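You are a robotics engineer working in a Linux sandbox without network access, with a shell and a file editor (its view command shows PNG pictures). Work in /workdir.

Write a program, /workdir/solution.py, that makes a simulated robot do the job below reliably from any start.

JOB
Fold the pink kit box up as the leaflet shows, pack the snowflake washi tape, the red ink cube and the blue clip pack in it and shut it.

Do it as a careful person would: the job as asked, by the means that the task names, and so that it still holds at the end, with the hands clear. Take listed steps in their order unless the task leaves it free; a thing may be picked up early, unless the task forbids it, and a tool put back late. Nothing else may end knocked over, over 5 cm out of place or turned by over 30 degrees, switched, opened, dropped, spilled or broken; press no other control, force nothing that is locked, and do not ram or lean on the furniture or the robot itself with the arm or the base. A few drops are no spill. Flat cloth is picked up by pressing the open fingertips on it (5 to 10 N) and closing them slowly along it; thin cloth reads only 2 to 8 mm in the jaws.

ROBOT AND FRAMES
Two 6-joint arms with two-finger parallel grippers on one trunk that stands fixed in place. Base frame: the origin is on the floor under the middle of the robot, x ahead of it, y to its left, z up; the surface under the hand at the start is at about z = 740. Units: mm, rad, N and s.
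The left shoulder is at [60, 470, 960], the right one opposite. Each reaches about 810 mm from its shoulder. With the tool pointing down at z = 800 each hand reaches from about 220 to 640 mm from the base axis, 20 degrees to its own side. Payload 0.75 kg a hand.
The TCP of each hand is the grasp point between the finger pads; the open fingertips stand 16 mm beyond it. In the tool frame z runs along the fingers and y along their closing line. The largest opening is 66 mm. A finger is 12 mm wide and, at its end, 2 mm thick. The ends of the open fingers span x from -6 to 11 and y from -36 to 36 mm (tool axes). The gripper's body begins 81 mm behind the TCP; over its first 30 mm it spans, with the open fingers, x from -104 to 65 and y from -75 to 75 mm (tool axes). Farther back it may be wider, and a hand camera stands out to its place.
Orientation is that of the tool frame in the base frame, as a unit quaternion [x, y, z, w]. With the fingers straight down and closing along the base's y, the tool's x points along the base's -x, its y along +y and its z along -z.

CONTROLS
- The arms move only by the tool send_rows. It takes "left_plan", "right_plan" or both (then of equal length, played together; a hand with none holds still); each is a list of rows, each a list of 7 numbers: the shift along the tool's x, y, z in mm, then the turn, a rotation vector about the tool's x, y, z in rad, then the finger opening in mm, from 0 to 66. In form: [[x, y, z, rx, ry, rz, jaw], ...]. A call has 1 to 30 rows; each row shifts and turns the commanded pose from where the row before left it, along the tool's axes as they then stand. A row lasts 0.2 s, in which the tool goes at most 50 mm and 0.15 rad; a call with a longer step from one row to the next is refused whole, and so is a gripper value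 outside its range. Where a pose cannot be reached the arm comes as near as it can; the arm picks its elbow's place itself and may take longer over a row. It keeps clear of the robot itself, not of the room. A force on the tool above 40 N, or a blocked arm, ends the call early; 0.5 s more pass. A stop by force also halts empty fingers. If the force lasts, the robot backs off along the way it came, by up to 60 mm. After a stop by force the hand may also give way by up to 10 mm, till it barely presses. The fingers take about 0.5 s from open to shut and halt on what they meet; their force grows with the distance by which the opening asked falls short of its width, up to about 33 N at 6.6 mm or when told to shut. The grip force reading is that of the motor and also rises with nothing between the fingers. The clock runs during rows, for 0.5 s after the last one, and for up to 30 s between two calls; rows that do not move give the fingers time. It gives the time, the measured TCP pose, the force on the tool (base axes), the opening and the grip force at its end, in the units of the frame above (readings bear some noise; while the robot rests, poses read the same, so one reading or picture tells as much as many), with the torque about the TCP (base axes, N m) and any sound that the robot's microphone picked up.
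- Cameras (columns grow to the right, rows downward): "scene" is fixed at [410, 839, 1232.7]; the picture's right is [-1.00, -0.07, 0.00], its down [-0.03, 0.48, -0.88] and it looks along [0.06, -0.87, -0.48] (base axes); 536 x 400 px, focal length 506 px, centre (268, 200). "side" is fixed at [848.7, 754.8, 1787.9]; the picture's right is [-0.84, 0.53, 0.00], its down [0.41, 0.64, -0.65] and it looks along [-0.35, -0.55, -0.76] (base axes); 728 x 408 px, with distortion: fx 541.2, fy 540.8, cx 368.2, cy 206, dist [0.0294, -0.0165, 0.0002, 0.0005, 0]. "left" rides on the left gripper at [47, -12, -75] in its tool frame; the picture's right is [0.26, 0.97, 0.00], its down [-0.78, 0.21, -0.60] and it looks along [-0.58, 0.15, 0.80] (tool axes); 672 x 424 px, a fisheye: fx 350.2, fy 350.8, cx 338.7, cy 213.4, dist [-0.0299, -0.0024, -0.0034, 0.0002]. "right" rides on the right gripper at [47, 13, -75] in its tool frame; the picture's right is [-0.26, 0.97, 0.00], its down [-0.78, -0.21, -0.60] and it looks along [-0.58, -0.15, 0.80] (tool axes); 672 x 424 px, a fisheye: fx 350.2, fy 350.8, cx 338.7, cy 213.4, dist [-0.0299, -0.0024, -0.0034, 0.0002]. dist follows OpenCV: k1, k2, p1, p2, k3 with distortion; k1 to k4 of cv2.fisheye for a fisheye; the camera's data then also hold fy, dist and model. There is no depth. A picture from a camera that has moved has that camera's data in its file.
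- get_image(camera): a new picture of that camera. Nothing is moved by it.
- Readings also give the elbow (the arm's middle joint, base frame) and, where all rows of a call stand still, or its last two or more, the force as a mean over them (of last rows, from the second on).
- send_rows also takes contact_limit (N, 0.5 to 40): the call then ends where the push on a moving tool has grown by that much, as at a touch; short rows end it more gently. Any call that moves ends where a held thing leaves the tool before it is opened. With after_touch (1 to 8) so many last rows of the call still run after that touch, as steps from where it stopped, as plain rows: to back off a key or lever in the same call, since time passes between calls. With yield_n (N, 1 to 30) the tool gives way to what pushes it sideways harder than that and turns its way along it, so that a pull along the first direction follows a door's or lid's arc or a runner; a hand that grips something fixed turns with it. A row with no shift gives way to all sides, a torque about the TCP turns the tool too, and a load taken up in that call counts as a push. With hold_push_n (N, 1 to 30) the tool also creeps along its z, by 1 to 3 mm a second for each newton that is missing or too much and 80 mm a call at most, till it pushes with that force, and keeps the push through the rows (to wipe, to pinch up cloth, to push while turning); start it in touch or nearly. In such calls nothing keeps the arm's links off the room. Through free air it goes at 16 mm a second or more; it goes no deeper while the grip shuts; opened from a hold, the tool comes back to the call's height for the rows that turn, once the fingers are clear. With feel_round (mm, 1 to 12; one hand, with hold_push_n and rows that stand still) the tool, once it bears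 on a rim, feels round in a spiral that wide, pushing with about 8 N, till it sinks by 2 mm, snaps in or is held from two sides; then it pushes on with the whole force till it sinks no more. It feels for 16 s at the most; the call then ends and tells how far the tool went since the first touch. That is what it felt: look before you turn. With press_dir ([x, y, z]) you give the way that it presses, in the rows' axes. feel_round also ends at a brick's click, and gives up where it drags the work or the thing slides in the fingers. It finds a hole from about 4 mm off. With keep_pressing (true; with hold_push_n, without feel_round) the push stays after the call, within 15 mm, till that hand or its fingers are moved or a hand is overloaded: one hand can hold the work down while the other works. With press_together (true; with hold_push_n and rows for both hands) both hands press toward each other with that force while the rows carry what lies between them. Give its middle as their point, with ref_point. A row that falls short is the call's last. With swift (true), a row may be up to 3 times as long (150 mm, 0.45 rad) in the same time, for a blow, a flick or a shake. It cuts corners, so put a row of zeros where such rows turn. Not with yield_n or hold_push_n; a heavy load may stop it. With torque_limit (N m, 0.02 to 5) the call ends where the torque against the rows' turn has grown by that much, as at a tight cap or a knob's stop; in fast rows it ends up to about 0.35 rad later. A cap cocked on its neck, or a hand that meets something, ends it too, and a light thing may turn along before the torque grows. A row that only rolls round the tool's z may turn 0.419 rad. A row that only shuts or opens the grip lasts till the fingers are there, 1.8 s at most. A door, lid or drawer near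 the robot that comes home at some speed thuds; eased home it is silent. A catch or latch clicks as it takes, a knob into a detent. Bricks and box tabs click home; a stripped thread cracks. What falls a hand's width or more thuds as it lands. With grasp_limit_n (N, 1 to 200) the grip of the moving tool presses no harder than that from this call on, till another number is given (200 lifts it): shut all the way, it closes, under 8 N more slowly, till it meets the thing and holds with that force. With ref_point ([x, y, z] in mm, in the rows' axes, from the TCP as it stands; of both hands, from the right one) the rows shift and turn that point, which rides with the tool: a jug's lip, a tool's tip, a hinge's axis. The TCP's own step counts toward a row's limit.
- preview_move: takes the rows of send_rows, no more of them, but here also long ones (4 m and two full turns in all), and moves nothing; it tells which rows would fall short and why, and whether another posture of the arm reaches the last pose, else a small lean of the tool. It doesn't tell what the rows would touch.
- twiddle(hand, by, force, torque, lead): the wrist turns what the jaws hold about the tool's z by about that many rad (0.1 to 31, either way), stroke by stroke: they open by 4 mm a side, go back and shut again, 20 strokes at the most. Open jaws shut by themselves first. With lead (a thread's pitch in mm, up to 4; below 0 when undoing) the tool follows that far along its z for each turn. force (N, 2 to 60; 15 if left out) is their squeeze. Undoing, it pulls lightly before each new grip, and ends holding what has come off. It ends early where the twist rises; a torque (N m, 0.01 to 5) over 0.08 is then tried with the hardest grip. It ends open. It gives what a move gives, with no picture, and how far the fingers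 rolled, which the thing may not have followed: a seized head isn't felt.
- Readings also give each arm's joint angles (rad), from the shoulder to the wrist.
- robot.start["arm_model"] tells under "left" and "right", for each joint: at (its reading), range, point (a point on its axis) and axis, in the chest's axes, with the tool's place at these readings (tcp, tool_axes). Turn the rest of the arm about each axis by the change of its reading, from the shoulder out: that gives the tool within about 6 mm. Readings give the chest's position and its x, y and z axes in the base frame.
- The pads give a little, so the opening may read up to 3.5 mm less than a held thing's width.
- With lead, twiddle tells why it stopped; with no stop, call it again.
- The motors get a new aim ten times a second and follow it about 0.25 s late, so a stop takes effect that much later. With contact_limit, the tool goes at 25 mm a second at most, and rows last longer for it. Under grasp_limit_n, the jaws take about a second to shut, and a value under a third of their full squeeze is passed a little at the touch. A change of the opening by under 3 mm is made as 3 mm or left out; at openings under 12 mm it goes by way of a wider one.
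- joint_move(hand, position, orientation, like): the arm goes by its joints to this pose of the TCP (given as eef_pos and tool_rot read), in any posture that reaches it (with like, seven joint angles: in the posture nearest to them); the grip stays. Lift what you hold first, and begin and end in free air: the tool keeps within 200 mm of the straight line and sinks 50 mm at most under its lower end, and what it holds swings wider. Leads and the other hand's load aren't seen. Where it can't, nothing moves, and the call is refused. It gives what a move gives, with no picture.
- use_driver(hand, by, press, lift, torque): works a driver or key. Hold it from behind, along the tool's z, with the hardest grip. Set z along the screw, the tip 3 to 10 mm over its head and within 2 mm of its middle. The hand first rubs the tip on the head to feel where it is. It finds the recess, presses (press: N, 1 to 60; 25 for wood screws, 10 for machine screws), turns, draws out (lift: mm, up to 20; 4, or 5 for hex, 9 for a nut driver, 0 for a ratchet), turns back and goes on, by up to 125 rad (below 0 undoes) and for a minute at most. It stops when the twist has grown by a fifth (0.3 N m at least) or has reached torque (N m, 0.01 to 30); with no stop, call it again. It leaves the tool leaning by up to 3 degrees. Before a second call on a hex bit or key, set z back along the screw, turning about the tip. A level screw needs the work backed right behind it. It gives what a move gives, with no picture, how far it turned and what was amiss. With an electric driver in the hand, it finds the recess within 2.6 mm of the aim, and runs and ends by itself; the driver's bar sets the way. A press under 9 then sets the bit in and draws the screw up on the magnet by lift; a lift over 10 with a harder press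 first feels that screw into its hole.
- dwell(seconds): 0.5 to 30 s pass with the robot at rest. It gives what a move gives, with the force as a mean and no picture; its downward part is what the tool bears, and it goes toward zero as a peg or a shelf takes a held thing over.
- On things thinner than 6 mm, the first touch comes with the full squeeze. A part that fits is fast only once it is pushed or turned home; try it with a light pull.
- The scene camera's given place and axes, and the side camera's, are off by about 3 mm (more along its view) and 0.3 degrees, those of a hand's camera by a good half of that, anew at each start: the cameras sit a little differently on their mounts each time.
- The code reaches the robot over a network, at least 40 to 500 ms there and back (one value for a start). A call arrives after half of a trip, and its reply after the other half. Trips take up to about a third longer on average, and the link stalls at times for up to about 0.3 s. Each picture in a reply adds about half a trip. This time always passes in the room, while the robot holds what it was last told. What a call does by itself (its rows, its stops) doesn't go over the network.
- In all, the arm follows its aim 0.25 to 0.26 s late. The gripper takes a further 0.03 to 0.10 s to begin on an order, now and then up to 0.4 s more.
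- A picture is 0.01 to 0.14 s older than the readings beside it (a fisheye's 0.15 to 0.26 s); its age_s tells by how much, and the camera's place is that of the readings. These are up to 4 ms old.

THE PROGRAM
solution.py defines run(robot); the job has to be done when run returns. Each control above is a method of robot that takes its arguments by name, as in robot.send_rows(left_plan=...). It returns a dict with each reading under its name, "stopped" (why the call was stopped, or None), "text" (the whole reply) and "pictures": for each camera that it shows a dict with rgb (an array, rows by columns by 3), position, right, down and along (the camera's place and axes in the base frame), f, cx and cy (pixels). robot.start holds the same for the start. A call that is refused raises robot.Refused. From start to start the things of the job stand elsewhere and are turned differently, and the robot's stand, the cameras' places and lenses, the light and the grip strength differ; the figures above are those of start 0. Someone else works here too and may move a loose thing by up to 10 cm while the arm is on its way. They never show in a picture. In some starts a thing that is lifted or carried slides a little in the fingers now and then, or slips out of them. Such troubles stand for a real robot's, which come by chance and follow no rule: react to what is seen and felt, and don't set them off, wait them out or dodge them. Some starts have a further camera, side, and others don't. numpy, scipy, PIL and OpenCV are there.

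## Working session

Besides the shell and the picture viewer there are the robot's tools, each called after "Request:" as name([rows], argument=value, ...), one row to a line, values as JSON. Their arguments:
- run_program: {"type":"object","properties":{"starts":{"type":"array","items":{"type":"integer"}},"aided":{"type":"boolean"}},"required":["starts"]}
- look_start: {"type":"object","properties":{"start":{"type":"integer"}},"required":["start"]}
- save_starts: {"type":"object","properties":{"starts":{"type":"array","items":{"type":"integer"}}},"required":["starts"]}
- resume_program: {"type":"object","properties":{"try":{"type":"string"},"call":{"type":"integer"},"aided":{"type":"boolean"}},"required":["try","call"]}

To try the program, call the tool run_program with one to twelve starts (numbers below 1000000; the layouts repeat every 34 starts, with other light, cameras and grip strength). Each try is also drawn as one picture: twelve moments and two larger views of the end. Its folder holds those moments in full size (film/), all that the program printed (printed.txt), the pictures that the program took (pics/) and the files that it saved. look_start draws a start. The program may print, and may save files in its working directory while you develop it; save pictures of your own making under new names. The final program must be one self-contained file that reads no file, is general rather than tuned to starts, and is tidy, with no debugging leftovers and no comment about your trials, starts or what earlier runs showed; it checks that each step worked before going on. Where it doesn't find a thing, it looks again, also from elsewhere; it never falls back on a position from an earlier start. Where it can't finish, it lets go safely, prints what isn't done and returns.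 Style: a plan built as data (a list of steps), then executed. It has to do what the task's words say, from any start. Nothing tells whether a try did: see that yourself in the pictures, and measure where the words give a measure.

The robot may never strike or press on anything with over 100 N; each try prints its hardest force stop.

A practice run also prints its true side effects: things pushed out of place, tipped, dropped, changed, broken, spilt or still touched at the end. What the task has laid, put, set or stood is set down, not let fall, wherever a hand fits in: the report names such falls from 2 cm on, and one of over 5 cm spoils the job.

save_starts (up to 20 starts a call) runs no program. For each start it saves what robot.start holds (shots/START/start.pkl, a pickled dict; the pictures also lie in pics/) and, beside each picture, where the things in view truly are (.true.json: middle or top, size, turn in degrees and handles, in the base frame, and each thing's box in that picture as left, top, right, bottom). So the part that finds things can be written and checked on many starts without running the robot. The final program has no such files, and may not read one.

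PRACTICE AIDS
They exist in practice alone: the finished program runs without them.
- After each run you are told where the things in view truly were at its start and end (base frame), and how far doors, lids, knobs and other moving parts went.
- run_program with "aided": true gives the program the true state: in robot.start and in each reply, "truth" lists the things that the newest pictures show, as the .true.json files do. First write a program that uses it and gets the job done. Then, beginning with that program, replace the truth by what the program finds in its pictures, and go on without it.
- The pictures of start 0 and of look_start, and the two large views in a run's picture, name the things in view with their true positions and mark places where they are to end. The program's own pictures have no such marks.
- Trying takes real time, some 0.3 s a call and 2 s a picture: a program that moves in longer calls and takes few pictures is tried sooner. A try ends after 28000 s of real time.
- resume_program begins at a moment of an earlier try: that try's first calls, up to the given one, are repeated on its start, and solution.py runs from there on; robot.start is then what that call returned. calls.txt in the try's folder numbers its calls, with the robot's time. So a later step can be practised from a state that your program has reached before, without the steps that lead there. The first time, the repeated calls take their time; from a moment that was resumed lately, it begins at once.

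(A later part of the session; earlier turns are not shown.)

```bash
cd /workdir; cat src/a_*.py src/b_*.py
```

```text
"""Folds the pink kit box as its leaflet shows, packs the three goods and shuts the lid."""

import re
from dataclasses import dataclass, field, replace
from typing import Callable

import cv2
import numpy as np
from scipy.spatial.transform import Rotation

UP = np.array([0.0, 0.0, 1.0])
TABLE = 740.0


def unit(v):
    v = np.asarray(v, float)
    return v / (np.linalg.norm(v, axis=-1, keepdims=True) + 1e-12)


def turn(v):
    return Rotation.from_rotvec(v).as_matrix()


def rotvec(R):
    return Rotation.from_matrix(R).as_rotvec()


def ry(a):
    c, s = np.cos(a), np.sin(a)
    return np.array([[c, 0, s], [0, 1, 0], [-s, 0, c]])


def rz(a):
    c, s = np.cos(a), np.sin(a)
    return np.array([[c, -s, 0], [s, c, 0], [0, 0, 1]])


def wrap(a):
    return (a + np.pi) % (2 * np.pi) - np.pi


def sin(degrees):
    return np.sin(np.radians(degrees))


def cos(degrees):
    return np.cos(np.radians(degrees))


# ---------------------------------------------------------------- The arms' geometry

HANDS = ("left", "right")
UPPER_ARM, UPPER_BEND, FOREARM, HAND = 305.8, 0.1962, 300.0, 199.8
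SHOULDER = {"left": np.array([60.0, 470.0, 960.0]), "right": np.array([60.0, -470.0, 960.0])}
MIRROR = {"left": -1.0, "right": 1.0}
JOINT_LOW = np.array([-2.9, -1.7, 0.36, -2.9, 0.2, -3.04])
JOINT_HIGH = np.array([2.9, 1.19, 3.0, 2.9, 2.14, 3.04])
TIPS = np.array([4.5, 0.0, 16.0])
WIDE = 66.0


def forward(hand, q):
    """The place of the point between the fingertips, and the tool's axes."""
    m = MIRROR[hand]
    base = rz(m * q[0])
    elbow = SHOULDER[hand] + base @ ry(q[1] + UPPER_BEND)[:, 2] * UPPER_ARM
    fore = base @ ry(q[1] + q[2])
    R = fore @ rz(m * q[3]) @ ry(q[4]) @ rz(m * q[5])
    return elbow + fore[:, 2] * FOREARM + R @ (TIPS + UP * HAND), R


def inverse(hand, p, R):
    """The joint angles for a pose of the fingertips; beyond reach the arm is left stretched."""
    m = MIRROR[hand]
    w = p - R @ (TIPS + UP * HAND) - SHOULDER[hand]
    azimuth = np.arctan2(w[1], w[0])
    c = min(1.0, (w @ w - UPPER_ARM ** 2 - FOREARM ** 2) / (2 * UPPER_ARM * FOREARM))
    bend = np.arccos(c)
    lift = np.arctan2(np.hypot(w[0], w[1]), w[2]) - np.arctan2(FOREARM * np.sin(bend), UPPER_ARM + FOREARM * c)
    M = (rz(azimuth) @ ry(lift + bend)).T @ R
    return np.array([m * azimuth, lift - UPPER_BEND, bend + UPPER_BEND, m * np.arctan2(M[1, 2], M[0, 2]),
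                     np.arccos(np.clip(M[2, 2], -1, 1)), m * np.arctan2(M[2, 1], -M[2, 0])])


def jacobian(hand, q, point):
    """For each joint's turn, the shift of a point that rides with the tool, and the tool's turn."""
    m = MIRROR[hand]
    base = rz(m * q[0])
    elbow = SHOULDER[hand] + base @ ry(q[1] + UPPER_BEND)[:, 2] * UPPER_ARM
    fore = base @ ry(q[1] + q[2])
    wrist = elbow + fore[:, 2] * FOREARM
    rolled = fore @ rz(m * q[3])
    axes = np.array([m * UP, base[:, 1], base[:, 1], m * fore[:, 2], rolled[:, 1], m * (rolled @ ry(q[4]))[:, 2]])
    pivots = np.array([SHOULDER[hand]] * 2 + [elbow] + [wrist] * 3)
    return np.vstack([np.cross(axes, point - pivots).T, axes.T])


def tool_axes(pointing, closing):
    z = unit(pointing)
    y = unit(closing - z * (z @ closing))
    return np.column_stack([np.cross(y, z), y, z])
# ---------------------------------------------------------------- The box

CARD = 3.0


def mirrored(points):
    return [(-x, y) for x, y in points]


def symmetric(half):
    return half + mirrored(half)[::-1]


def both_sides(name, parent, hinge, outward, outline):
    own = lambda side, text: text if text in ("base", "lid") else f"{side} {text}"
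    return {own("right", name): (own("right", parent), hinge, outward, outline),
            own("left", name): (own("left", parent), mirrored([hinge])[0], mirrored([outward])[0],
                                mirrored(outline)[::-1])}


# The flat blank, x to the box's right and y toward its lid: parent, a point of the crease, the way from the
# crease out over the panel, and the outline, counter-clockwise.
PANELS = {
    "base": (None, (0, 0), (0, 1), symmetric([(77, -67), (77, 67)])),
    **both_sides("side", "base", (76.5, 0), (1, 0), [(76.5, -64.4), (123.8, -64.4), (123.8, 64.4), (76.5, 64.4)]),
    **both_sides("front ear", "side", (100, -63.2), (0, -1),
                 [(79.7, -123.2), (111.6, -123.2), (122, -101), (122, -63.2), (79.7, -63.2)]),
    **both_sides("back ear", "side", (100, 63.2), (0, 1),
                 [(79.8, 63.2), (122, 63.2), (122, 97.5), (111.2, 118.1), (79.8, 118.1)]),
    "front wall": ("base", (0, -66.5), (0, -1), symmetric([(77, -114.8), (77, -66.5)])),
    "wall top": ("front wall", (0, -113.6), (0, -1), symmetric([(73.8, -121), (73.8, -113.6)])),
    "inner wall": ("wall top", (0, -120.3), (0, -1), symmetric([(71, -164.8), (73.8, -120.3)])),
    "back wall": ("base", (0, 66.5), (0, 1), symmetric([(77, 66.5), (77, 114.9)])),
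    "lid": ("back wall", (0, 113.4), (0, 1), symmetric([(73.4, 113.4), (73.4, 237.7)])),
    **both_sides("lid wing", "lid", (72, 175), (1, 0),
                 [(72, 119.7), (85, 123.4), (96, 134.5), (105, 148.5), (111.7, 162), (111.7, 215), (72, 231)]),
    "lid flap": ("lid", (0, 236.2), (0, 1), symmetric([(68, 236.2), (56, 276)])),
}
HINGES = [name for name in PANELS if name != "base"]


def lineage(name):
    return [] if name == "base" else lineage(PANELS[name][0]) + [name]


def outline_samples(spacing=4.0):
    """Points round each panel's outline: its number, place, outward normal and whether it is a cut edge."""
    rows = []
    for i, (name, (_, hinge, outward, outline)) in enumerate(PANELS.items()):
        creases = [(h, o) for n, (parent, h, o, _) in PANELS.items() if parent == name or (n == name and parent)]
        for a, b in zip(np.array(outline), np.roll(outline, -1, 0)):
            count = max(1, int(np.linalg.norm(b - a) / spacing))
            along = unit(b - a)
            for p in a + (b - a) * (np.arange(count)[:, None] + 0.5) / count:
                cut = all(abs((p - h) @ o) > 1.6 or abs(along @ o) > 0.1 for h, o in creases)
                tab = name == "inner wall" and p[1] < -164 and 22 < abs(p[0]) < 62
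                if not tab:
                    rows.append([i, *p, along[1], -along[0], cut])
    rows = np.array(rows, float)
    flat = np.zeros((len(rows), 1))
    return rows[:, 0].astype(int), np.c_[rows[:, 1:3], flat], np.c_[rows[:, 3:5], flat], rows[:, 5] > 0


EDGE_PANEL, EDGE_POINT, EDGE_NORMAL, EDGE_CUT = outline_samples()
MOVED_BY = np.array([[hinge in lineage(name) for hinge in HINGES] for name in PANELS])


def panel_frames(place, angles):
    """For each panel, the turn and shift that take the flat blank's middle plane to the base frame."""
    frames = {"base": (rz(place[2]), np.array([place[0], place[1], TABLE + CARD / 2]))}
    for name in HINGES:
        parent, hinge, outward, _ = PANELS[name]
        R, t = frames[parent]
        fold = turn(np.array([outward[1], -outward[0], 0.0]) * np.radians(angles[name]))
        h = np.array([*hinge, 0.0])
        frames[name] = (R @ fold, t + R @ (h - fold @ h))
    return frames


def card_hits(frames, eye, rays):
    """How far each ray goes till it meets each panel's face; infinite where it misses."""
    reach = np.full((len(PANELS), len(rays)), np.inf)
    for i, (name, (R, t)) in enumerate(frames.items()):
        o, d = (eye - t) @ R, rays @ R
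        far = (np.sign(o[2]) * CARD / 2 - o[2]) / np.where(abs(d[:, 2]) < 1e-9, 1e-9, d[:, 2])
        p = o[:2] + d[:, :2] * far[:, None]
        a = np.array(PANELS[name][3], float)
        e = np.roll(a, -1, 0) - a
        inside = (e[:, 0] * (p[:, 1:] - a[:, 1]) - e[:, 1] * (p[:, :1] - a[:, 0]) >= 0).all(1)
        reach[i] = np.where(inside & (far > 0), far, np.inf)
    return reach


def visible_edges(frames, eye):
    """The outline points that should show as an edge of pink: their numbers, places and outward normals."""
    R = np.array([f[0] for f in frames.values()])[EDGE_PANEL]
    t = np.array([f[1] for f in frames.values()])[EDGE_PANEL]
    p = np.einsum("nij,nj->ni", R, EDGE_POINT) + t
    out = np.einsum("nij,nj->ni", R, EDGE_NORMAL)
    view = unit(eye - p)
    facing = (R[:, :, 2] * view).sum(1)
    p += R[:, :, 2] * np.sign(facing)[:, None] * CARD / 2
    distance = np.linalg.norm(p - eye, axis=1)
    rim = EDGE_CUT & ((out * view).sum(1) > 0.5)
    across = out - R[:, :, 2] * (np.sign(facing) * rim)[:, None]
    across = unit(across - view * (across * view).sum(1)[:, None])
    seen, within, beyond = (card_hits(frames, eye, unit(p + shift - eye)).min(0) for shift in (-0.5 * out, -2 * across, 3.5 * across))
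    keep = (seen > distance - 2.5) & np.where(rim, np.isfinite(within) & (beyond > distance + 4), (abs(facing) > 0.12) & np.isinf(beyond))
    return np.flatnonzero(keep), p[keep], np.cross(R[:, :, 2], out)[keep], across[keep]


# ---------------------------------------------------------------- The goods and their board

@dataclass
class Thing:
    """An upright block or roll, known by its pixels' log ratios of red and of blue to green."""
    size: tuple
    tint: Callable
    round: bool = False

    def outline(self, place, z):
        angles = np.arange(0, 360, 20)
        corners = np.c_[cos(angles), sin(angles)] if self.round else np.array([(1, 1), (-1, 1), (-1, -1), (1, -1)])
        return np.insert(corners * self.size[:2] / 2, 2, 0, 1) @ rz(place[2]).T + [*place[:2], z]

    def margin(self, place, points):
        """How far points lie within the outline; below 0 outside it."""
        local = (np.asarray(points)[..., :2] - place[:2]) @ rz(place[2])[:2, :2]
        return (np.array(self.size[:2]) / 2 - abs(local)).min(-1)


BOARD = "board"
THINGS = {BOARD: Thing((120, 240, 8), lambda red, blue: (blue < -0.1) & (red > 0.0) & (red < 0.35) & (red - blue > 0.22)),
          "washi tape": Thing((42, 42, 19), lambda red, blue: (red < -0.14) & (red + blue < -0.3), round=True),
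          "ink cube": Thing((34, 34, 19), lambda red, blue: red > 0.52),
          "clip pack": Thing((50, 30, 19), lambda red, blue: (blue - red > 0.27) & (blue > 0.14) & (red < 0.0))}
GOODS = [name for name in THINGS if name != BOARD]
```

```bash
cd /workdir; cat src/c_*.py
```

```text
# ---------------------------------------------------------------- Pictures

class View:
    """One picture with its camera, whose place and axes can be corrected."""

    def __init__(self, camera, picture):
        self.camera, self.data = camera, picture
        self.rgb = np.asarray(picture["rgb"], np.uint8)
        axes = np.column_stack([picture[k] for k in ("right", "down", "along")])
        self.given = np.array(picture["position"], float), Rotation.from_matrix(axes).as_matrix()
        self.eye, self.axes = self.given
        self.focal = np.array([picture["f"], picture.get("fy", picture["f"])], float)
        self.centre = np.array([picture["cx"], picture["cy"]], float)
        self.smooth = cv2.GaussianBlur(self.rgb.astype(np.float32), (0, 0), 0.7)
        r, g, b = self.smooth.transpose(2, 0, 1)
        self.pink = r + 0.7 * b - 1.7 * g
        self.bright = np.maximum(r, g)
        hue = self.pink / (r + 25)
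        neutral = np.median(np.r_[hue[(hue < 0.1) & (g > 110)], 0.0])
        self.hue = hue - np.clip(neutral + 0.1, 0.06, 0.17)
        dark = (self.bright < 75) & (self.hue < 0.12) | (self.bright < 45)
        dark = cv2.morphologyEx(dark.astype(np.uint8), cv2.MORPH_OPEN, np.ones((7, 7), np.uint8))
        self.hidden = cv2.dilate(dark, np.ones((7, 7), np.uint8)).astype(np.float32)
        self.card = ((self.hue > 0) & (g > 0.4 * r) & (r > 0.9 * b)).astype(np.float32)
        self.ratios = np.log((r + 8) / (g + 8)), np.log((b + 8) / (g + 8))

    def project(self, points):
        c = (np.asarray(points, float) - self.eye) @ self.axes
        k = self.data.get("dist")
        if self.data.get("model") == "fisheye":
            r = np.hypot(c[..., 0], c[..., 1]) + 1e-9
            a = np.arctan2(r, c[..., 2])
            bent = a * np.polyval([*k[::-1], 1], np.minimum(a * a, 1.7))
            return c[..., :2] * (bent / r)[..., None] * self.focal + self.centre
        xy = c[..., :2] / np.maximum(c[..., 2:], 1.0)
        if k is not None:
            x, y = np.clip(xy[..., 0], -1, 1), np.clip(xy[..., 1], -1, 1)
            r2 = x * x + y * y
            xy = xy * np.polyval([k[4], k[1], k[0], 1], r2)[..., None] + np.stack(
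                [2 * k[2] * x * y + k[3] * (r2 + 2 * x * x), k[2] * (r2 + 2 * y * y) + 2 * k[3] * x * y], -1)
        return xy * self.focal + self.centre

    def sample(self, layer, pixels, outside=0.0):
        pixels = np.clip(pixels, -1e4, 1e4).astype(np.float32)
        return cv2.remap(layer, pixels[..., 0], pixels[..., 1], cv2.INTER_LINEAR, borderValue=outside)

    def cross_lines(self, points, along, across, span):
        """Lines of pixels across edges, and how far each edge moves on its line as its point moves."""
        uv = self.project(points)
        tangent = unit(self.project(points + along) - uv)
        normal = np.c_[tangent[:, 1], -tangent[:, 0]]
        normal *= np.sign((normal * (self.project(points + across) - uv)).sum(1))[:, None]
        gradient = np.stack([((self.project(points + 0.1 * e) - uv) * normal).sum(1) * 10 for e in np.eye(3)], 1)
        return uv[:, None] + normal[:, None] * np.arange(-span - 2, span + 3)[:, None], gradient

    def card_edges(self, frames, span):
        """Finds the card's edges near where they are expected: the outline points' numbers and places, the
        misses in pixels, their gradients, and how many points were in plain view."""
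        index, points, along, across = visible_edges(frames, self.eye)
        if not len(index):
            return index, points, np.zeros(0), points, 0
        lines, gradient = self.cross_lines(points, along, across, span)
        pink, clear = self.sample(self.pink, lines), self.sample(self.hidden, lines, 1.0) == 0
        usable = clear[:, 2:-2] & (self.sample(self.hue, lines)[:, :-4] > 0)
        miss, strength = steepest_drop(pink, usable / (np.maximum(pink[:, 1:-3], 0) + 25))
        found = strength > 0.17
        return index[found], points[found], miss[found], gradient[found], int(clear[:, span + 2].sum())

    def silhouette(self, frames):
        mask = np.zeros(self.card.shape, np.uint8)
        for i, (R, t) in enumerate(frames.values()):
            outline = self.project(EDGE_POINT[EDGE_PANEL == i] @ R.T + t)
            cv2.fillPoly(mask, [np.clip(outline, -4000, 4000).round().astype(np.int32)], 1)
        return mask

    def agreement(self, frames):
        """Pink pixels that the box would cover, less the others that it would cover."""
        return float((self.silhouette(frames) * (1 - self.hidden) * (2 * self.card - 1)).sum())


def steepest_drop(profiles, weight):
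    """Where each profile drops most, preferring its middle: pixels from the middle, and the weighted drop."""
    drop = profiles[:, :-2] - profiles[:, 2:]
    span = drop.shape[1] // 2 - 1
    steps = np.arange(-span, span + 1)
    score = drop[:, 1:-1] * weight * np.exp(-0.5 * (steps / span) ** 2)
    rows, best = np.arange(len(score)), score.argmax(1)
    a, b, c = (drop[rows, best + i] for i in range(3))
    return steps[best] + np.clip(0.5 * (a - c) / np.minimum(a - 2 * b + c, -1e-6), -1, 1), score[rows, best]


def table_grid(step):
    x, y = np.meshgrid(np.arange(60, 860, step), np.arange(-560, 760, step), indexing="ij")
    return np.stack([x, y, np.full(x.shape, TABLE + CARD)], -1)


def search_box(views, angles, near, yaws):
    """The place on the whole table where the box, folded to these angles, best covers the pink in the views."""
    step, half = 4, 75
    grid = table_grid(step)
    maps = []
    for view in views:
        pixels = view.project(grid)
        seen = (1 - view.sample(view.hidden, pixels, 1.0)) * (2 * view.sample(view.card, pixels) - 1)
        maps.append(np.pad(seen, half))
    best = (-np.inf, None)
    for yaw in yaws:
        frames, score = panel_frames((*near, yaw), angles), 0
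        for view, seen in zip(views, maps):
            shadow = np.zeros((2 * half + 1,) * 2, np.float32)
            for name, (R, t) in frames.items():
                rays = np.insert(np.array(PANELS[name][3], float), 2, 0, 1) @ R.T + t - view.eye
                cast = view.eye + rays * ((TABLE + CARD - view.eye[2]) / np.minimum(rays[:, 2:], -20))
                cv2.fillPoly(shadow, [((cast[:, :2] - near) / step + half).round()[:, ::-1].astype(np.int32)], 1)
            score = score + cv2.matchTemplate(seen, shadow, cv2.TM_CCORR)
        i, j = np.unravel_index(score.argmax(), score.shape)
        best = max(best, (score[i, j] * step ** 2, (*grid[i, j, :2], wrap(yaw))))
    return best[1]


def match_thing(view, thing, floor, near, span, step):
    """The place within a span where a thing's outline best meets its colour and edges of colour in a view,
    and the shares of its face and of its outline that do."""
    top, half = floor + thing.size[2], int((np.hypot(*thing.size[:2]) / 2 + 3 * thing.size[2]) / step)
    ticks = np.arange(-half - span // step, half + span // step + 1) * step
    grid = np.stack([*np.meshgrid(near[0] + ticks, near[1] + ticks, indexing="ij"), np.full((len(ticks),) * 2, top)], -1)
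    pixels = view.project(grid)
    tint = view.sample(thing.tint(*view.ratios).astype(np.float32), pixels) * (grid[..., 0] > 190) * (grid[..., 0] < 640)
    colour = cv2.GaussianBlur(view.sample(np.dstack([*view.ratios, 0.2 * np.log(view.bright + 8)]), pixels), (0, 0), 1.0)
    edges = np.minimum(np.linalg.norm(np.gradient(colour, axis=(0, 1)), axis=(0, 3)) / 0.12, 1).astype(np.float32)
    fits = []
    for yaw in [0.0] if thing.round else np.arange(0, np.pi, 2 * step / max(thing.size)):
        rays = np.vstack([thing.outline((*near[:2], yaw), z) for z in (floor, top)]) - view.eye
        cast = view.eye + rays * ((top - view.eye[2]) / np.minimum(rays[:, 2:], -20))
        hull = cv2.convexHull((((cast[:, :2] - near[:2]) / step + half) * 16).round()[:, ::-1].astype(np.int32))
        face, rim = np.zeros((2, 2 * half + 1, 2 * half + 1), np.uint8)
        cv2.fillPoly(face, [hull], 255, cv2.LINE_AA, 4)
        cv2.polylines(rim, [hull], True, 255, 1, cv2.LINE_AA, 4)
        filled, edged = (cv2.matchTemplate(layer, (mask / mask.sum()).astype(np.float32), cv2.TM_CCORR)
                         for layer, mask in ((tint, face), (edges, rim)))
        score = np.sqrt(np.maximum(filled, 0)) * (0.2 + edged)
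        i, j = np.unravel_index(score.argmax(), score.shape)
        fits.append((score[i, j], (*grid[i + half, j + half, :2], yaw), filled[i, j], edged[i, j]))
    _, place, filled, edged = max(fits)
    return np.array(place), filled, edged


# ---------------------------------------------------------------- What is known of the box and the arms

OFFSETS = {"left": slice(0, 6), "right": slice(12, 18)}
MOUNT = {"left": slice(6, 12), "right": slice(18, 24)}
PLACE, FOLDS, JITTER = slice(24, 27), slice(27, 41), slice(41, 47)
ARM_DOUBT = np.r_[np.radians([2.5, 1, 1, 4, 1.5, 4]), [2.0] * 3, np.radians([0.2] * 3)]
FINGER_EDGES = [((0.5, 16.0), (8.0, 16.0), (0, 1)), ((-1.1, 14.5), (-4.5, -4.0), (-1, 0))]


class Belief:
    """A Kalman filter over the joints' offsets, the hand cameras' mounts, the box's place and its folds."""

    def __init__(self, mounts):
        self.mounts = mounts
        self.x = np.zeros(FOLDS.stop)
        self.x[PLACE] = 400, 180, 0
        self.P = np.diag(np.r_[ARM_DOUBT, ARM_DOUBT, 10, 10, 0.1, [0.3] * len(HINGES)] ** 2)

    @property
    def place(self):
        return self.x[PLACE].copy()

    @property
    def angles(self):
        return dict(zip(HINGES, self.x[FOLDS]))

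    def frames(self, x=None):
        x = self.x if x is None else x
        return panel_frames(x[PLACE], dict(zip(HINGES, x[FOLDS])))

    def reset(self, i, value, doubt):
        self.x[i] = value
        self.P[i, :] = self.P[:, i] = 0
        self.P[i, i] = doubt ** 2

    def expect_place(self, place, doubt):
        for i, (value, sd) in enumerate(zip(place, (doubt, doubt, doubt / 120))):
            self.reset(PLACE.start + i, value, sd)

    def loosen_place(self, doubt):
        self.P[PLACE, PLACE] += np.diag([doubt, doubt, doubt / 120]) ** 2

    def expect_fold(self, name, angle, doubt):
        self.reset(FOLDS.start + HINGES.index(name), angle, doubt)

    def aim(self, view, x=None):
        """Corrects the view's camera, and gives its shift and turn for each element of the state."""
        x = np.r_[self.x, np.zeros(6)] if x is None else x
        twist = np.zeros((6, len(x)))
        twist[:, JITTER] = np.eye(6)
        eye, axes = view.given
        if view.camera in HANDS:
            hand = view.camera
            shift, held = self.mounts[hand]
            R = axes @ held.T
            q = inverse(hand, eye - R @ shift, R) + x[OFFSETS[hand]]
            p, R = forward(hand, q)
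            eye, axes = p + R @ (shift + x[MOUNT[hand]][:3]), R @ turn(x[MOUNT[hand]][3:]) @ held
            twist[:, OFFSETS[hand]] = jacobian(hand, q, eye)
            twist[:, MOUNT[hand]] = np.kron(np.eye(2), R)
        view.eye, view.axes = eye + x[JITTER][:3], turn(x[JITTER][3:]) @ axes
        return twist

    def measure_mount(self, view, opening):
        """Corrects a hand camera's mount by where its picture shows the fingers."""
        hand = view.camera
        ends = [(np.array([a[0], s * opening / 2, a[1]]), np.array([b[0], s * opening / 2, b[1]]), [n[0], 0, n[1]])
                for a, b, n in FINGER_EDGES for s in (-1, 1)]
        points = np.concatenate([np.linspace(a, b, 8) for a, b, _ in ends]) - TIPS
        along = np.repeat([unit(b - a) for a, b, _ in ends], 8, 0)
        across = np.repeat([n for _, _, n in ends], 8, 0)
        shift, view.axes = self.mounts[hand]
        prior, error = np.eye(3) / 4, np.zeros(3)
        for span in (22, 14, 8, 4, 4):
            view.eye = shift + error
            lines, gradient = view.cross_lines(points, along, across, span)
            bright = view.sample(view.bright, lines)
            miss, strength = steepest_drop(-bright, bright[:, :-4] < 100)
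            weight = (strength > 12) / (1 + (4 * miss / span) ** 2) / 8
            information = gradient.T @ (gradient * weight[:, None]) + prior
            error += np.linalg.solve(information, -gradient.T @ (weight * miss) - prior @ error)
        seen = ((strength > 12) & (abs(miss) < 1.5)).reshape(4, 8).mean(1).min() > 0.6
        if seen:
            for i in range(3):
                self.reset(MOUNT[hand].start + i, error[i], 0.5)
        return seen

    def fit(self, view, start, spans):
        """Fits the state to the card's edges in a view: the state, its information, and how many of the
        points in plain view lie on an edge, of how many."""
        jitter = (0.8, 0.15) if view.camera in HANDS else (4.0, 0.35)
        prior = np.zeros((JITTER.stop,) * 2)
        prior[:FOLDS.stop, :FOLDS.stop] = np.linalg.inv(self.P)
        prior[JITTER, JITTER] = np.diag(np.repeat([jitter[0], np.radians(jitter[1])], 3) ** -2.0)
        mean, x = np.r_[self.x, np.zeros(6)], np.r_[start, np.zeros(6)]
        for span in spans:
            twist, frames = self.aim(view, x), self.frames(x)
            index, points, miss, gradient, clear = view.card_edges(frames, span)
            J = -np.c_[gradient, np.cross(points - view.eye, gradient)] @ twist
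            J[:, PLACE] = np.c_[gradient[:, :2], np.cross(points - frames["base"][1], gradient)[:, 2]]
            for k, name in enumerate(HINGES):
                (R, t), (_, hinge, outward, _) = frames[name], PANELS[name]
                motion = np.cross(R @ [outward[1], -outward[0], 0], points - R @ [*hinge, 0] - t)
                J[:, FOLDS.start + k] = np.radians((motion * gradient).sum(1)) * MOVED_BY[EDGE_PANEL[index], k]
            scale, change = np.maximum(max(0.8, span / 4), 0.5 * np.linalg.norm(gradient, axis=1)), np.zeros(len(x))
            for _ in range(4):
                weight = 0.15 / (scale ** 2 + (miss - J @ change) ** 2)
                information = prior + J.T @ (J * weight[:, None])
                change = np.linalg.solve(information, J.T @ (weight * miss) + prior @ (mean - x))
            x = x + change
        self.surprise = (x - mean) @ prior @ (x - mean)
        return x, information, int((abs(miss) < np.maximum(1.5, np.linalg.norm(gradient, axis=1))).sum()), clear

    def update(self, view, guesses=({},)):
        """Takes in a view, starting from the best of some guesses at folds; tells whether the box fitted."""
        if view.camera in HANDS:
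            drift = np.arange(len(self.x))[OFFSETS[view.camera]]
            self.P[drift, drift] += np.radians([0.06, 0.04, 0.04, 0.1, 0.1, 0.1]) ** 2
        before, fits = (self.x.copy(), self.P.copy()), []
        for guess in guesses:
            self.x, self.P = before[0].copy(), before[1].copy()
            for name, angle in guess.items():
                self.expect_fold(name, angle, 12.0)
            x, information, good, clear = self.fit(view, self.x, (48, 40, 32, 24, 18, 12, 8, 5, 4, 4))
            self.aim(view, x)
            fits.append((view.agreement(self.frames(x)) + 60 * (2 * good - clear), x, information, good, clear))
        _, x, information, good, clear = max(fits, key=lambda fit: fit[0])
        self.quality = good, clear
        if good < max(25, 0.6 * clear):
            self.x, self.P = before
            self.aim(view)
            return False
        self.x, self.P = x[:FOLDS.stop], np.linalg.inv(information)[:FOLDS.stop, :FOLDS.stop]
        self.aim(view, x)
        return True
```

```bash
cd /workdir; cat src/d_*.py src/e_*.py
```

```text
# ---------------------------------------------------------------- Moving the arms

ROW_TIME = 0.2
STIFFNESS = np.array([75.0, 270, 260, 52, 120, 24])
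# How far each joint rests behind its command: by its load, by friction, by friction that grows with the load, and else.
LAG = np.array([[0, 48, 36, 50, 50, 0], [4.5, 2.5, 3, 2, 2.5, 4.5], [0, 22, 17, 15, 15, 0], [0] * 6]).T / 1000
LAG_DOUBT = np.array([[0, 15, 20, 60, 60, 0], [2, 2, 2, 1.5, 1.5, 2], [0, 8, 8, 0, 0, 0], [2] * 6]).T / 1000


class Trouble(Exception):
    """A step did not go as planned."""


@dataclass
class Way:
    """A pose of the point between the fingertips, the opening asked, and a push that the hand makes at a point."""
    p: np.ndarray
    R: np.ndarray
    jaw: float = WIDE
    push: np.ndarray = field(default_factory=lambda: np.zeros(3))
    lever: np.ndarray = field(default_factory=lambda: np.zeros(3))

    def moved(self, shift, **changes):
        return replace(self, **{"p": self.p + shift, "push": np.zeros(3), **changes})

    def toward(self, other, share):
        mix = lambda a, b: a + (b - a) * share
        return Way(mix(self.p, other.p), self.R @ turn(rotvec(self.R.T @ other.R) * share), mix(self.jaw, other.jaw),
                   mix(self.push, other.push), mix(self.lever, other.lever))


def strain(hand, ways):
    """How far a run of poses goes beyond the joints' comfortable ranges (below 0 if it stays within them)."""
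    q = np.array([inverse(hand, way.p, way.R) for way in ways])
    jumps = abs(np.diff(q, axis=0)).max(initial=0) - 2.5
    return max((JOINT_LOW - q).max(), (q - JOINT_HIGH).max(), jumps)


def swing(hand, start, end, ease):
    """Ways one row apart along a straight line of the joints, if asked easing off at its end."""
    a, b = inverse(hand, start.p, start.R), inverse(hand, end.p, end.R)
    poses = [forward(hand, q) for q in np.linspace(a, b, 13)]
    n = int(np.ceil(12 * max(max(np.linalg.norm(p1 - p0) / 40, np.linalg.norm(rotvec(R0.T @ R1)) / 0.135)
                             for (p0, R0), (p1, R1) in zip(poses, poses[1:])) - 0.01))
    shares = np.r_[np.arange(1, n), n - 0.4, n - 0.1, n] / n if ease and n else np.arange(1, n + 1) / n
    return [Way(*forward(hand, a + (b - a) * share), end.jaw) for share in shares] or [end] * ease


class Arm:
    """Turns poses into rows, allowing for the joints' offsets, sag, friction and give."""

    def __init__(self, hand, belief, reply):
        self.hand, self.belief = hand, belief
        self.lag = LAG.copy()
        self.lag_doubt = np.array([np.diag(d ** 2) for d in LAG_DOUBT])
        self.sense = np.zeros(6)
        self.read(reply)
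        self.aim = Way(*self.pose)
        self.lose_command(keep_aim=False)

    def read(self, reply):
        self.q = np.delete(reply[f"{self.hand}_joint angles"], 2)
        self.force = np.array(reply[f"{self.hand}_wrist_force"])
        self.opening = reply[f"{self.hand}_opening"]

    def lose_command(self, keep_aim):
        """After a stop the command is where the tool then was; unless it leans on something it has sagged since."""
        sag = 0.5 * (self.aim.push[2] > -10)
        if not keep_aim:
            self.q_aim, self.aim = self.q.copy(), Way(*self.pose, float(np.clip(self.opening, 0, WIDE)))
        self.assume_command(self.q + sag * self.lag[:, 0] * self.lag_terms()[:, 0])
        self.in_doubt = True

    def assume_command(self, q):
        p, R = forward(self.hand, q)
        self.command, self.q_command, self.in_doubt = (p - R @ TIPS, R), q, False

    @property
    def offsets(self):
        return self.belief.x[OFFSETS[self.hand]]

    @property
    def pose(self):
        return forward(self.hand, self.q + self.offsets)

    def lag_terms(self):
        p, R = forward(self.hand, self.q_aim)
        load = jacobian(self.hand, self.q_aim, p - 166 * R[:, 2])[2] / 1000
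        return np.c_[load, self.sense, self.sense * abs(load), np.ones(6)]

    def give(self, way, q):
        return jacobian(self.hand, q, way.p + way.lever)[:3].T @ way.push / 1000 / STIFFNESS

    def rows_to(self, way):
        q = inverse(self.hand, way.p, way.R)
        give = self.give(way, q)
        change = q - self.offsets - self.q_aim + 0.3 * (give - self.give(self.aim, q))
        self.sense = np.clip(self.sense + change / 0.002, -1, 1)
        self.aim, self.q_aim = way, q - self.offsets
        self.q_command = self.q_aim + (self.lag * self.lag_terms()).sum(1) + give
        p, R = forward(self.hand, self.q_command)
        (p0, R0), self.command = self.command, (p - R @ TIPS, R)
        shift, spin = self.command[0] - p0, rotvec(R0.T @ R)
        n = int(max(np.linalg.norm(shift) / 48, np.linalg.norm(spin) / 0.147)) + 1
        jaw = float(np.clip(way.jaw, 0, WIDE))
        return [[*((R0 @ turn(spin * i / n)).T @ shift / n).tolist(), *(spin / n).tolist(), jaw] for i in range(n)]

    def landing(self, way):
        """Ways that bring the hand onto a surface with every joint moving the way that it will have to push."""
        q = inverse(self.hand, way.p, way.R)
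        give = self.give(way, q)
        back = give * 4 / np.linalg.norm(jacobian(self.hand, q, way.p)[:3] @ give)
        return [Way(*forward(self.hand, q - back * k), way.jaw) for k in (1, 0.5, 0)] + [way]

    def line(self, ways, speed):
        """Ways one row apart along straight lines through the given ones."""
        steps, last = [], self.aim
        for way in ways:
            n = 1 + int(max(np.linalg.norm(way.p - last.p) / (speed * ROW_TIME),
                            np.linalg.norm(rotvec(last.R.T @ way.R)) / min(0.13, speed * ROW_TIME / 110),
                            np.linalg.norm(way.push - last.push) / 4.5, abs(way.jaw - last.jaw) / 23))
            steps += [last.toward(way, (i + 1) / n) for i in range(n)]
            last = way
        return steps

    def learn(self):
        """Learns from how far the joints have come to rest off their command in free air."""
        expected = self.q + (self.lag * self.lag_terms()).sum(1)
        if self.in_doubt or abs(self.q_command - expected).max() > 0.04:
            print('   re-anchor', (self.q_command - expected) * 1000)
            return self.assume_command(expected)
        for j, terms in enumerate(self.lag_terms()):
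            if abs(self.sense[j]) > 0.9:
                P, miss = self.lag_doubt[j] + np.diag([0, 0, 0, 0.001 ** 2]), self.q_command[j] - expected[j]
                gain = P @ terms / (terms @ P @ terms + 0.002 ** 2 + (miss / 4) ** 2)
                self.lag[j] += gain * miss
                self.lag_doubt[j] = P - np.outer(gain, terms @ P)


class Body:
    """The robot: both arms, and what their cameras have shown."""

    def __init__(self, robot):
        self.robot, start = robot, robot.start
        mounts = {}
        for hand in HANDS:
            eye, axes = View(hand, start["pictures"][hand]).given
            R = Rotation.from_quat(start[f"{hand}_tool_rot"]).as_matrix()
            mounts[hand] = R.T @ (eye - start[f"{hand}_eef_pos"]) - TIPS, R.T @ axes
        self.belief = Belief(mounts)
        self.arms = {hand: Arm(hand, self.belief, start) for hand in HANDS}
        self.fixed_cameras = [camera for camera in start["pictures"] if camera not in HANDS]
        self.mount_known = {hand: self.belief.measure_mount(View(hand, start["pictures"][hand]), arm.opening)
                            for hand, arm in self.arms.items()}
        self.things = {}

    def take(self, reply):
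        for arm in self.arms.values():
            arm.read(reply)

    def play(self, steps, free=False, **options):
        """Sends one or both hands through ways that are one row apart; a hand with none keeps its aim."""
        count, rows = max(map(len, steps.values())), []
        ways = {hand: (steps.get(hand, []) + [steps.get(hand, [arm.aim])[-1]] * count)[:count] for hand, arm in self.arms.items()}
        for i in range(count):
            parts = {hand: arm.rows_to(ways[hand][i]) for hand, arm in self.arms.items()}
            for k in range(max(map(len, parts.values()))):
                rows.append((i, {hand: part[k] if k < len(part) else [0.0] * 6 + part[-1][6:] for hand, part in parts.items()}))
        for first in range(0, len(rows), 30):
            call = rows[first:first + 30]
            reply = self.robot.send_rows(**{f"{hand}_plan": [row[hand] for _, row in call] for hand in HANDS}, **options)
            self.take(reply)
            if reply["stopped"]:
                slip = re.search(r"row (\d+).*held thing left", reply["stopped"])
                for arm in self.arms.values():
                    arm.lose_command(keep_aim=bool(slip))
                if not slip:
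                    raise Trouble(f"the move was stopped: {reply['stopped']}")
                done = call[min(int(slip[1]), len(call)) - 1][0]
                return self.play({hand: rest[min(done + 1, count - 1):] for hand, rest in ways.items()}, **options)
        for hand in steps if free else ():
            self.arms[hand].learn()

    def move(self, hand, *ways, speed=120, **options):
        self.play({hand: self.arms[hand].line(ways, speed)}, **options)

    def jump(self, hand, way):
        """Goes by the robot's own joint move, which also makes the commanded pose known."""
        arm = self.arms[hand]
        q = inverse(hand, way.p, way.R) - arm.offsets
        p, R = forward(hand, q)
        self.take(self.robot.joint_move(hand=hand, position=(p - R @ TIPS).tolist(), like=np.insert(q, 2, 0).tolist(),
                                        orientation=Rotation.from_matrix(R).as_quat().tolist()))
        arm.assume_command(q)
        arm.q_aim, arm.aim, arm.sense = q, replace(way, jaw=arm.aim.jaw), np.zeros(6)

    def wait(self, seconds):
        self.take(self.robot.dwell(seconds=seconds))

    def picture(self, camera):
        view = View(camera, self.robot.get_image(camera=camera)["pictures"][camera])
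        if camera in HANDS and not self.mount_known[camera] and self.arms[camera].opening > 55:
            self.mount_known[camera] = self.belief.measure_mount(view, self.arms[camera].opening)
        self.belief.aim(view)
        return view

    def look(self, camera, guesses=({},)):
        return self.belief.update(self.picture(camera), guesses)
# ---------------------------------------------------------------- Keeping clear

DOWN = tool_axes(-UP, np.array([0.0, 1.0, 0.0]))
PARKED = {"left": Way(np.array([300.0, 400.0, 990.0]), DOWN), "right": Way(np.array([300.0, -400.0, 990.0]), DOWN)}
OTHER = {"left": "right", "right": "left"}
STAND_EDGE, STAND_TOP, TABLE_EDGE, FAR_EDGE, BOARD_LINE = 188.0, 838.0, 240.0, 570.0, -180.0

# The gripper's rail, wrist and camera brackets: from and to along x, half their width, from and to behind the tips.
HAND_BLOCKS = np.array([(-30, 18, 75, 97, 121), (-40, 32, 36, 97, 250), (-108, -30, 22, 91, 156), (20, 55, 22, 80, 105)])
BLOCK_POINTS = np.array([(x, y, -d) for low, high, half, near, far in HAND_BLOCKS
                         for x in np.linspace(low, high, 3) for y in np.linspace(-half, half, 2 + half // 15)
                         for d in np.linspace(near, far, 2 + (far - near) // 40)])
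FINGER_POINTS = np.array([(x, y, -d) for d in (0, 15, 30, 48, 75) for y in (0, min(27, 1.5 + 0.51 * d))
                          for x in (max(-33, -5 - 0.54 * d), min(24, 5 + 0.37 * d))])


def hand_points(way):
    finger = FINGER_POINTS + [0, way.jaw / 2, 0]
    return np.vstack([BLOCK_POINTS, finger, finger * [1, -1, 1]]) @ way.R.T + way.p


def hand_distance(way, points):
    """How near the gripper comes to some points; below 0 if one lies inside it."""
    x, y, z = ((points - way.p) @ way.R).T
    depth, y = -z, abs(y)
    back = y - way.jaw / 2
    parts = [[z, -back, 0.89 * (back - 1.5 - 0.51 * depth), back - 27, depth - 100,
              0.94 * (x - 5 - 0.37 * depth), 0.88 * (-x - 5 - 0.54 * depth), x - 24, -x - 33]]
    parts += [[low - x, x - high, y - half, near - depth, depth - far] for low, high, half, near, far in HAND_BLOCKS]
    return min(np.max(part, 0).min(initial=99) for part in parts)


def face_points(outline):
    """Points spread over a panel's face."""
    a = np.array(outline, float)
    grid = np.stack(np.meshgrid(*(np.arange(low + 6, high, 12) for low, high in zip(a.min(0), a.max(0)))), -1).reshape(-1, 2)
    inside = [cv2.pointPolygonTest(a.astype(np.float32), tuple(p), False) > 0 for p in grid]
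    return np.insert(grid[inside], 2, 0, 1)


CARD_POINTS = {name: np.vstack([EDGE_POINT[EDGE_PANEL == i], face_points(PANELS[name][3])]) for i, name in enumerate(PANELS)}


def card_points(frames, but=()):
    """Points of the card, leaving out some panels and all that hangs on them."""
    return np.concatenate([CARD_POINTS[name] @ R.T + t for name, (R, t) in frames.items() if not set(but) & set(lineage(name))])


def raised_card(frames, but=()):
    points = card_points(frames, but)
    return points[points[:, 2] > TABLE + 12]


def room(hand, ways, card, others=()):
    """The least room, in mm to spare, that a hand has along some poses: to the joints' limits, the table, the
    robot's stand, points of card and the other hand in some poses."""
    spare = min(30.0, -100 * strain(hand, ways))
    theirs = np.concatenate([hand_points(way) for way in others] or [np.zeros((0, 3))])
    for way in ways if spare > 0 else ():
        points = hand_points(way)
        x, z = points[:, 0], points[:, 2]
        spare = min(spare, z[:len(BLOCK_POINTS)].min() - TABLE - 12, np.maximum(x - STAND_EDGE, z - STAND_TOP).min() - 4,
                    (FAR_EDGE + 0.45 * (z - TABLE) - x).min(), 2 * hand_distance(way, card) - 6, hand_distance(way, theirs) - 12)
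    return spare - 100 * (strain(hand, ways) > 0)


def passage(hand, steps, card, others):
    """The least room on a route; away from its ends, and between its steps too, the card gets a wider berth."""
    out = lambda way: min(np.linalg.norm(way.p - end.p) for end in (steps[0], steps[-1]))
    spare = room(hand, [step for step in steps if out(step) > 15] or steps[-1:], card, others)
    for a, b in zip(steps, steps[1:]):
        if spare > -20 and hand_distance(a, card) < 60:
            between = [a.toward(b, share) for share in (0.25, 0.5, 0.75, 1)]
            spare = min([spare] + [hand_distance(way, card) - min(11, out(way) / 6 - 3) for way in between])
    return spare


def climb(hand, way, height):
    """Ways that bring a hand to a height: first straight up, then by the shoulder, which is never out of reach."""
    up = way.moved(UP * max(0.0, TABLE + min(height, 110) - way.p[2]))
    q = inverse(hand, up.p, up.R)
    q[1] -= max(0.0, TABLE + height - up.p[2]) / np.linalg.norm((up.p - SHOULDER[hand])[:2])
    return [up, Way(*forward(hand, q), way.jaw)]


def leaning(azimuth, lean, roll):
    """The tool pointing down, leant toward a side and turned about itself; all in degrees."""
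    return turn(np.radians(lean) * np.array([-sin(azimuth), cos(azimuth), 0])) @ rz(np.radians(roll)) @ DOWN


def attitudes(leans, step=30):
    return [(lean, leaning(azimuth, lean, roll)) for lean in leans for azimuth in range(0, 360 if lean else 1, step)
            for roll in range(0, 360, step)]


def touching(point, R, push):
    """Shut fingertips that press on a level surface."""
    return Way(point + UP * (5 * abs(R[2, 0]) + 1.5 * abs(R[2, 1])), R, 0.0, np.asarray(push, float))
```

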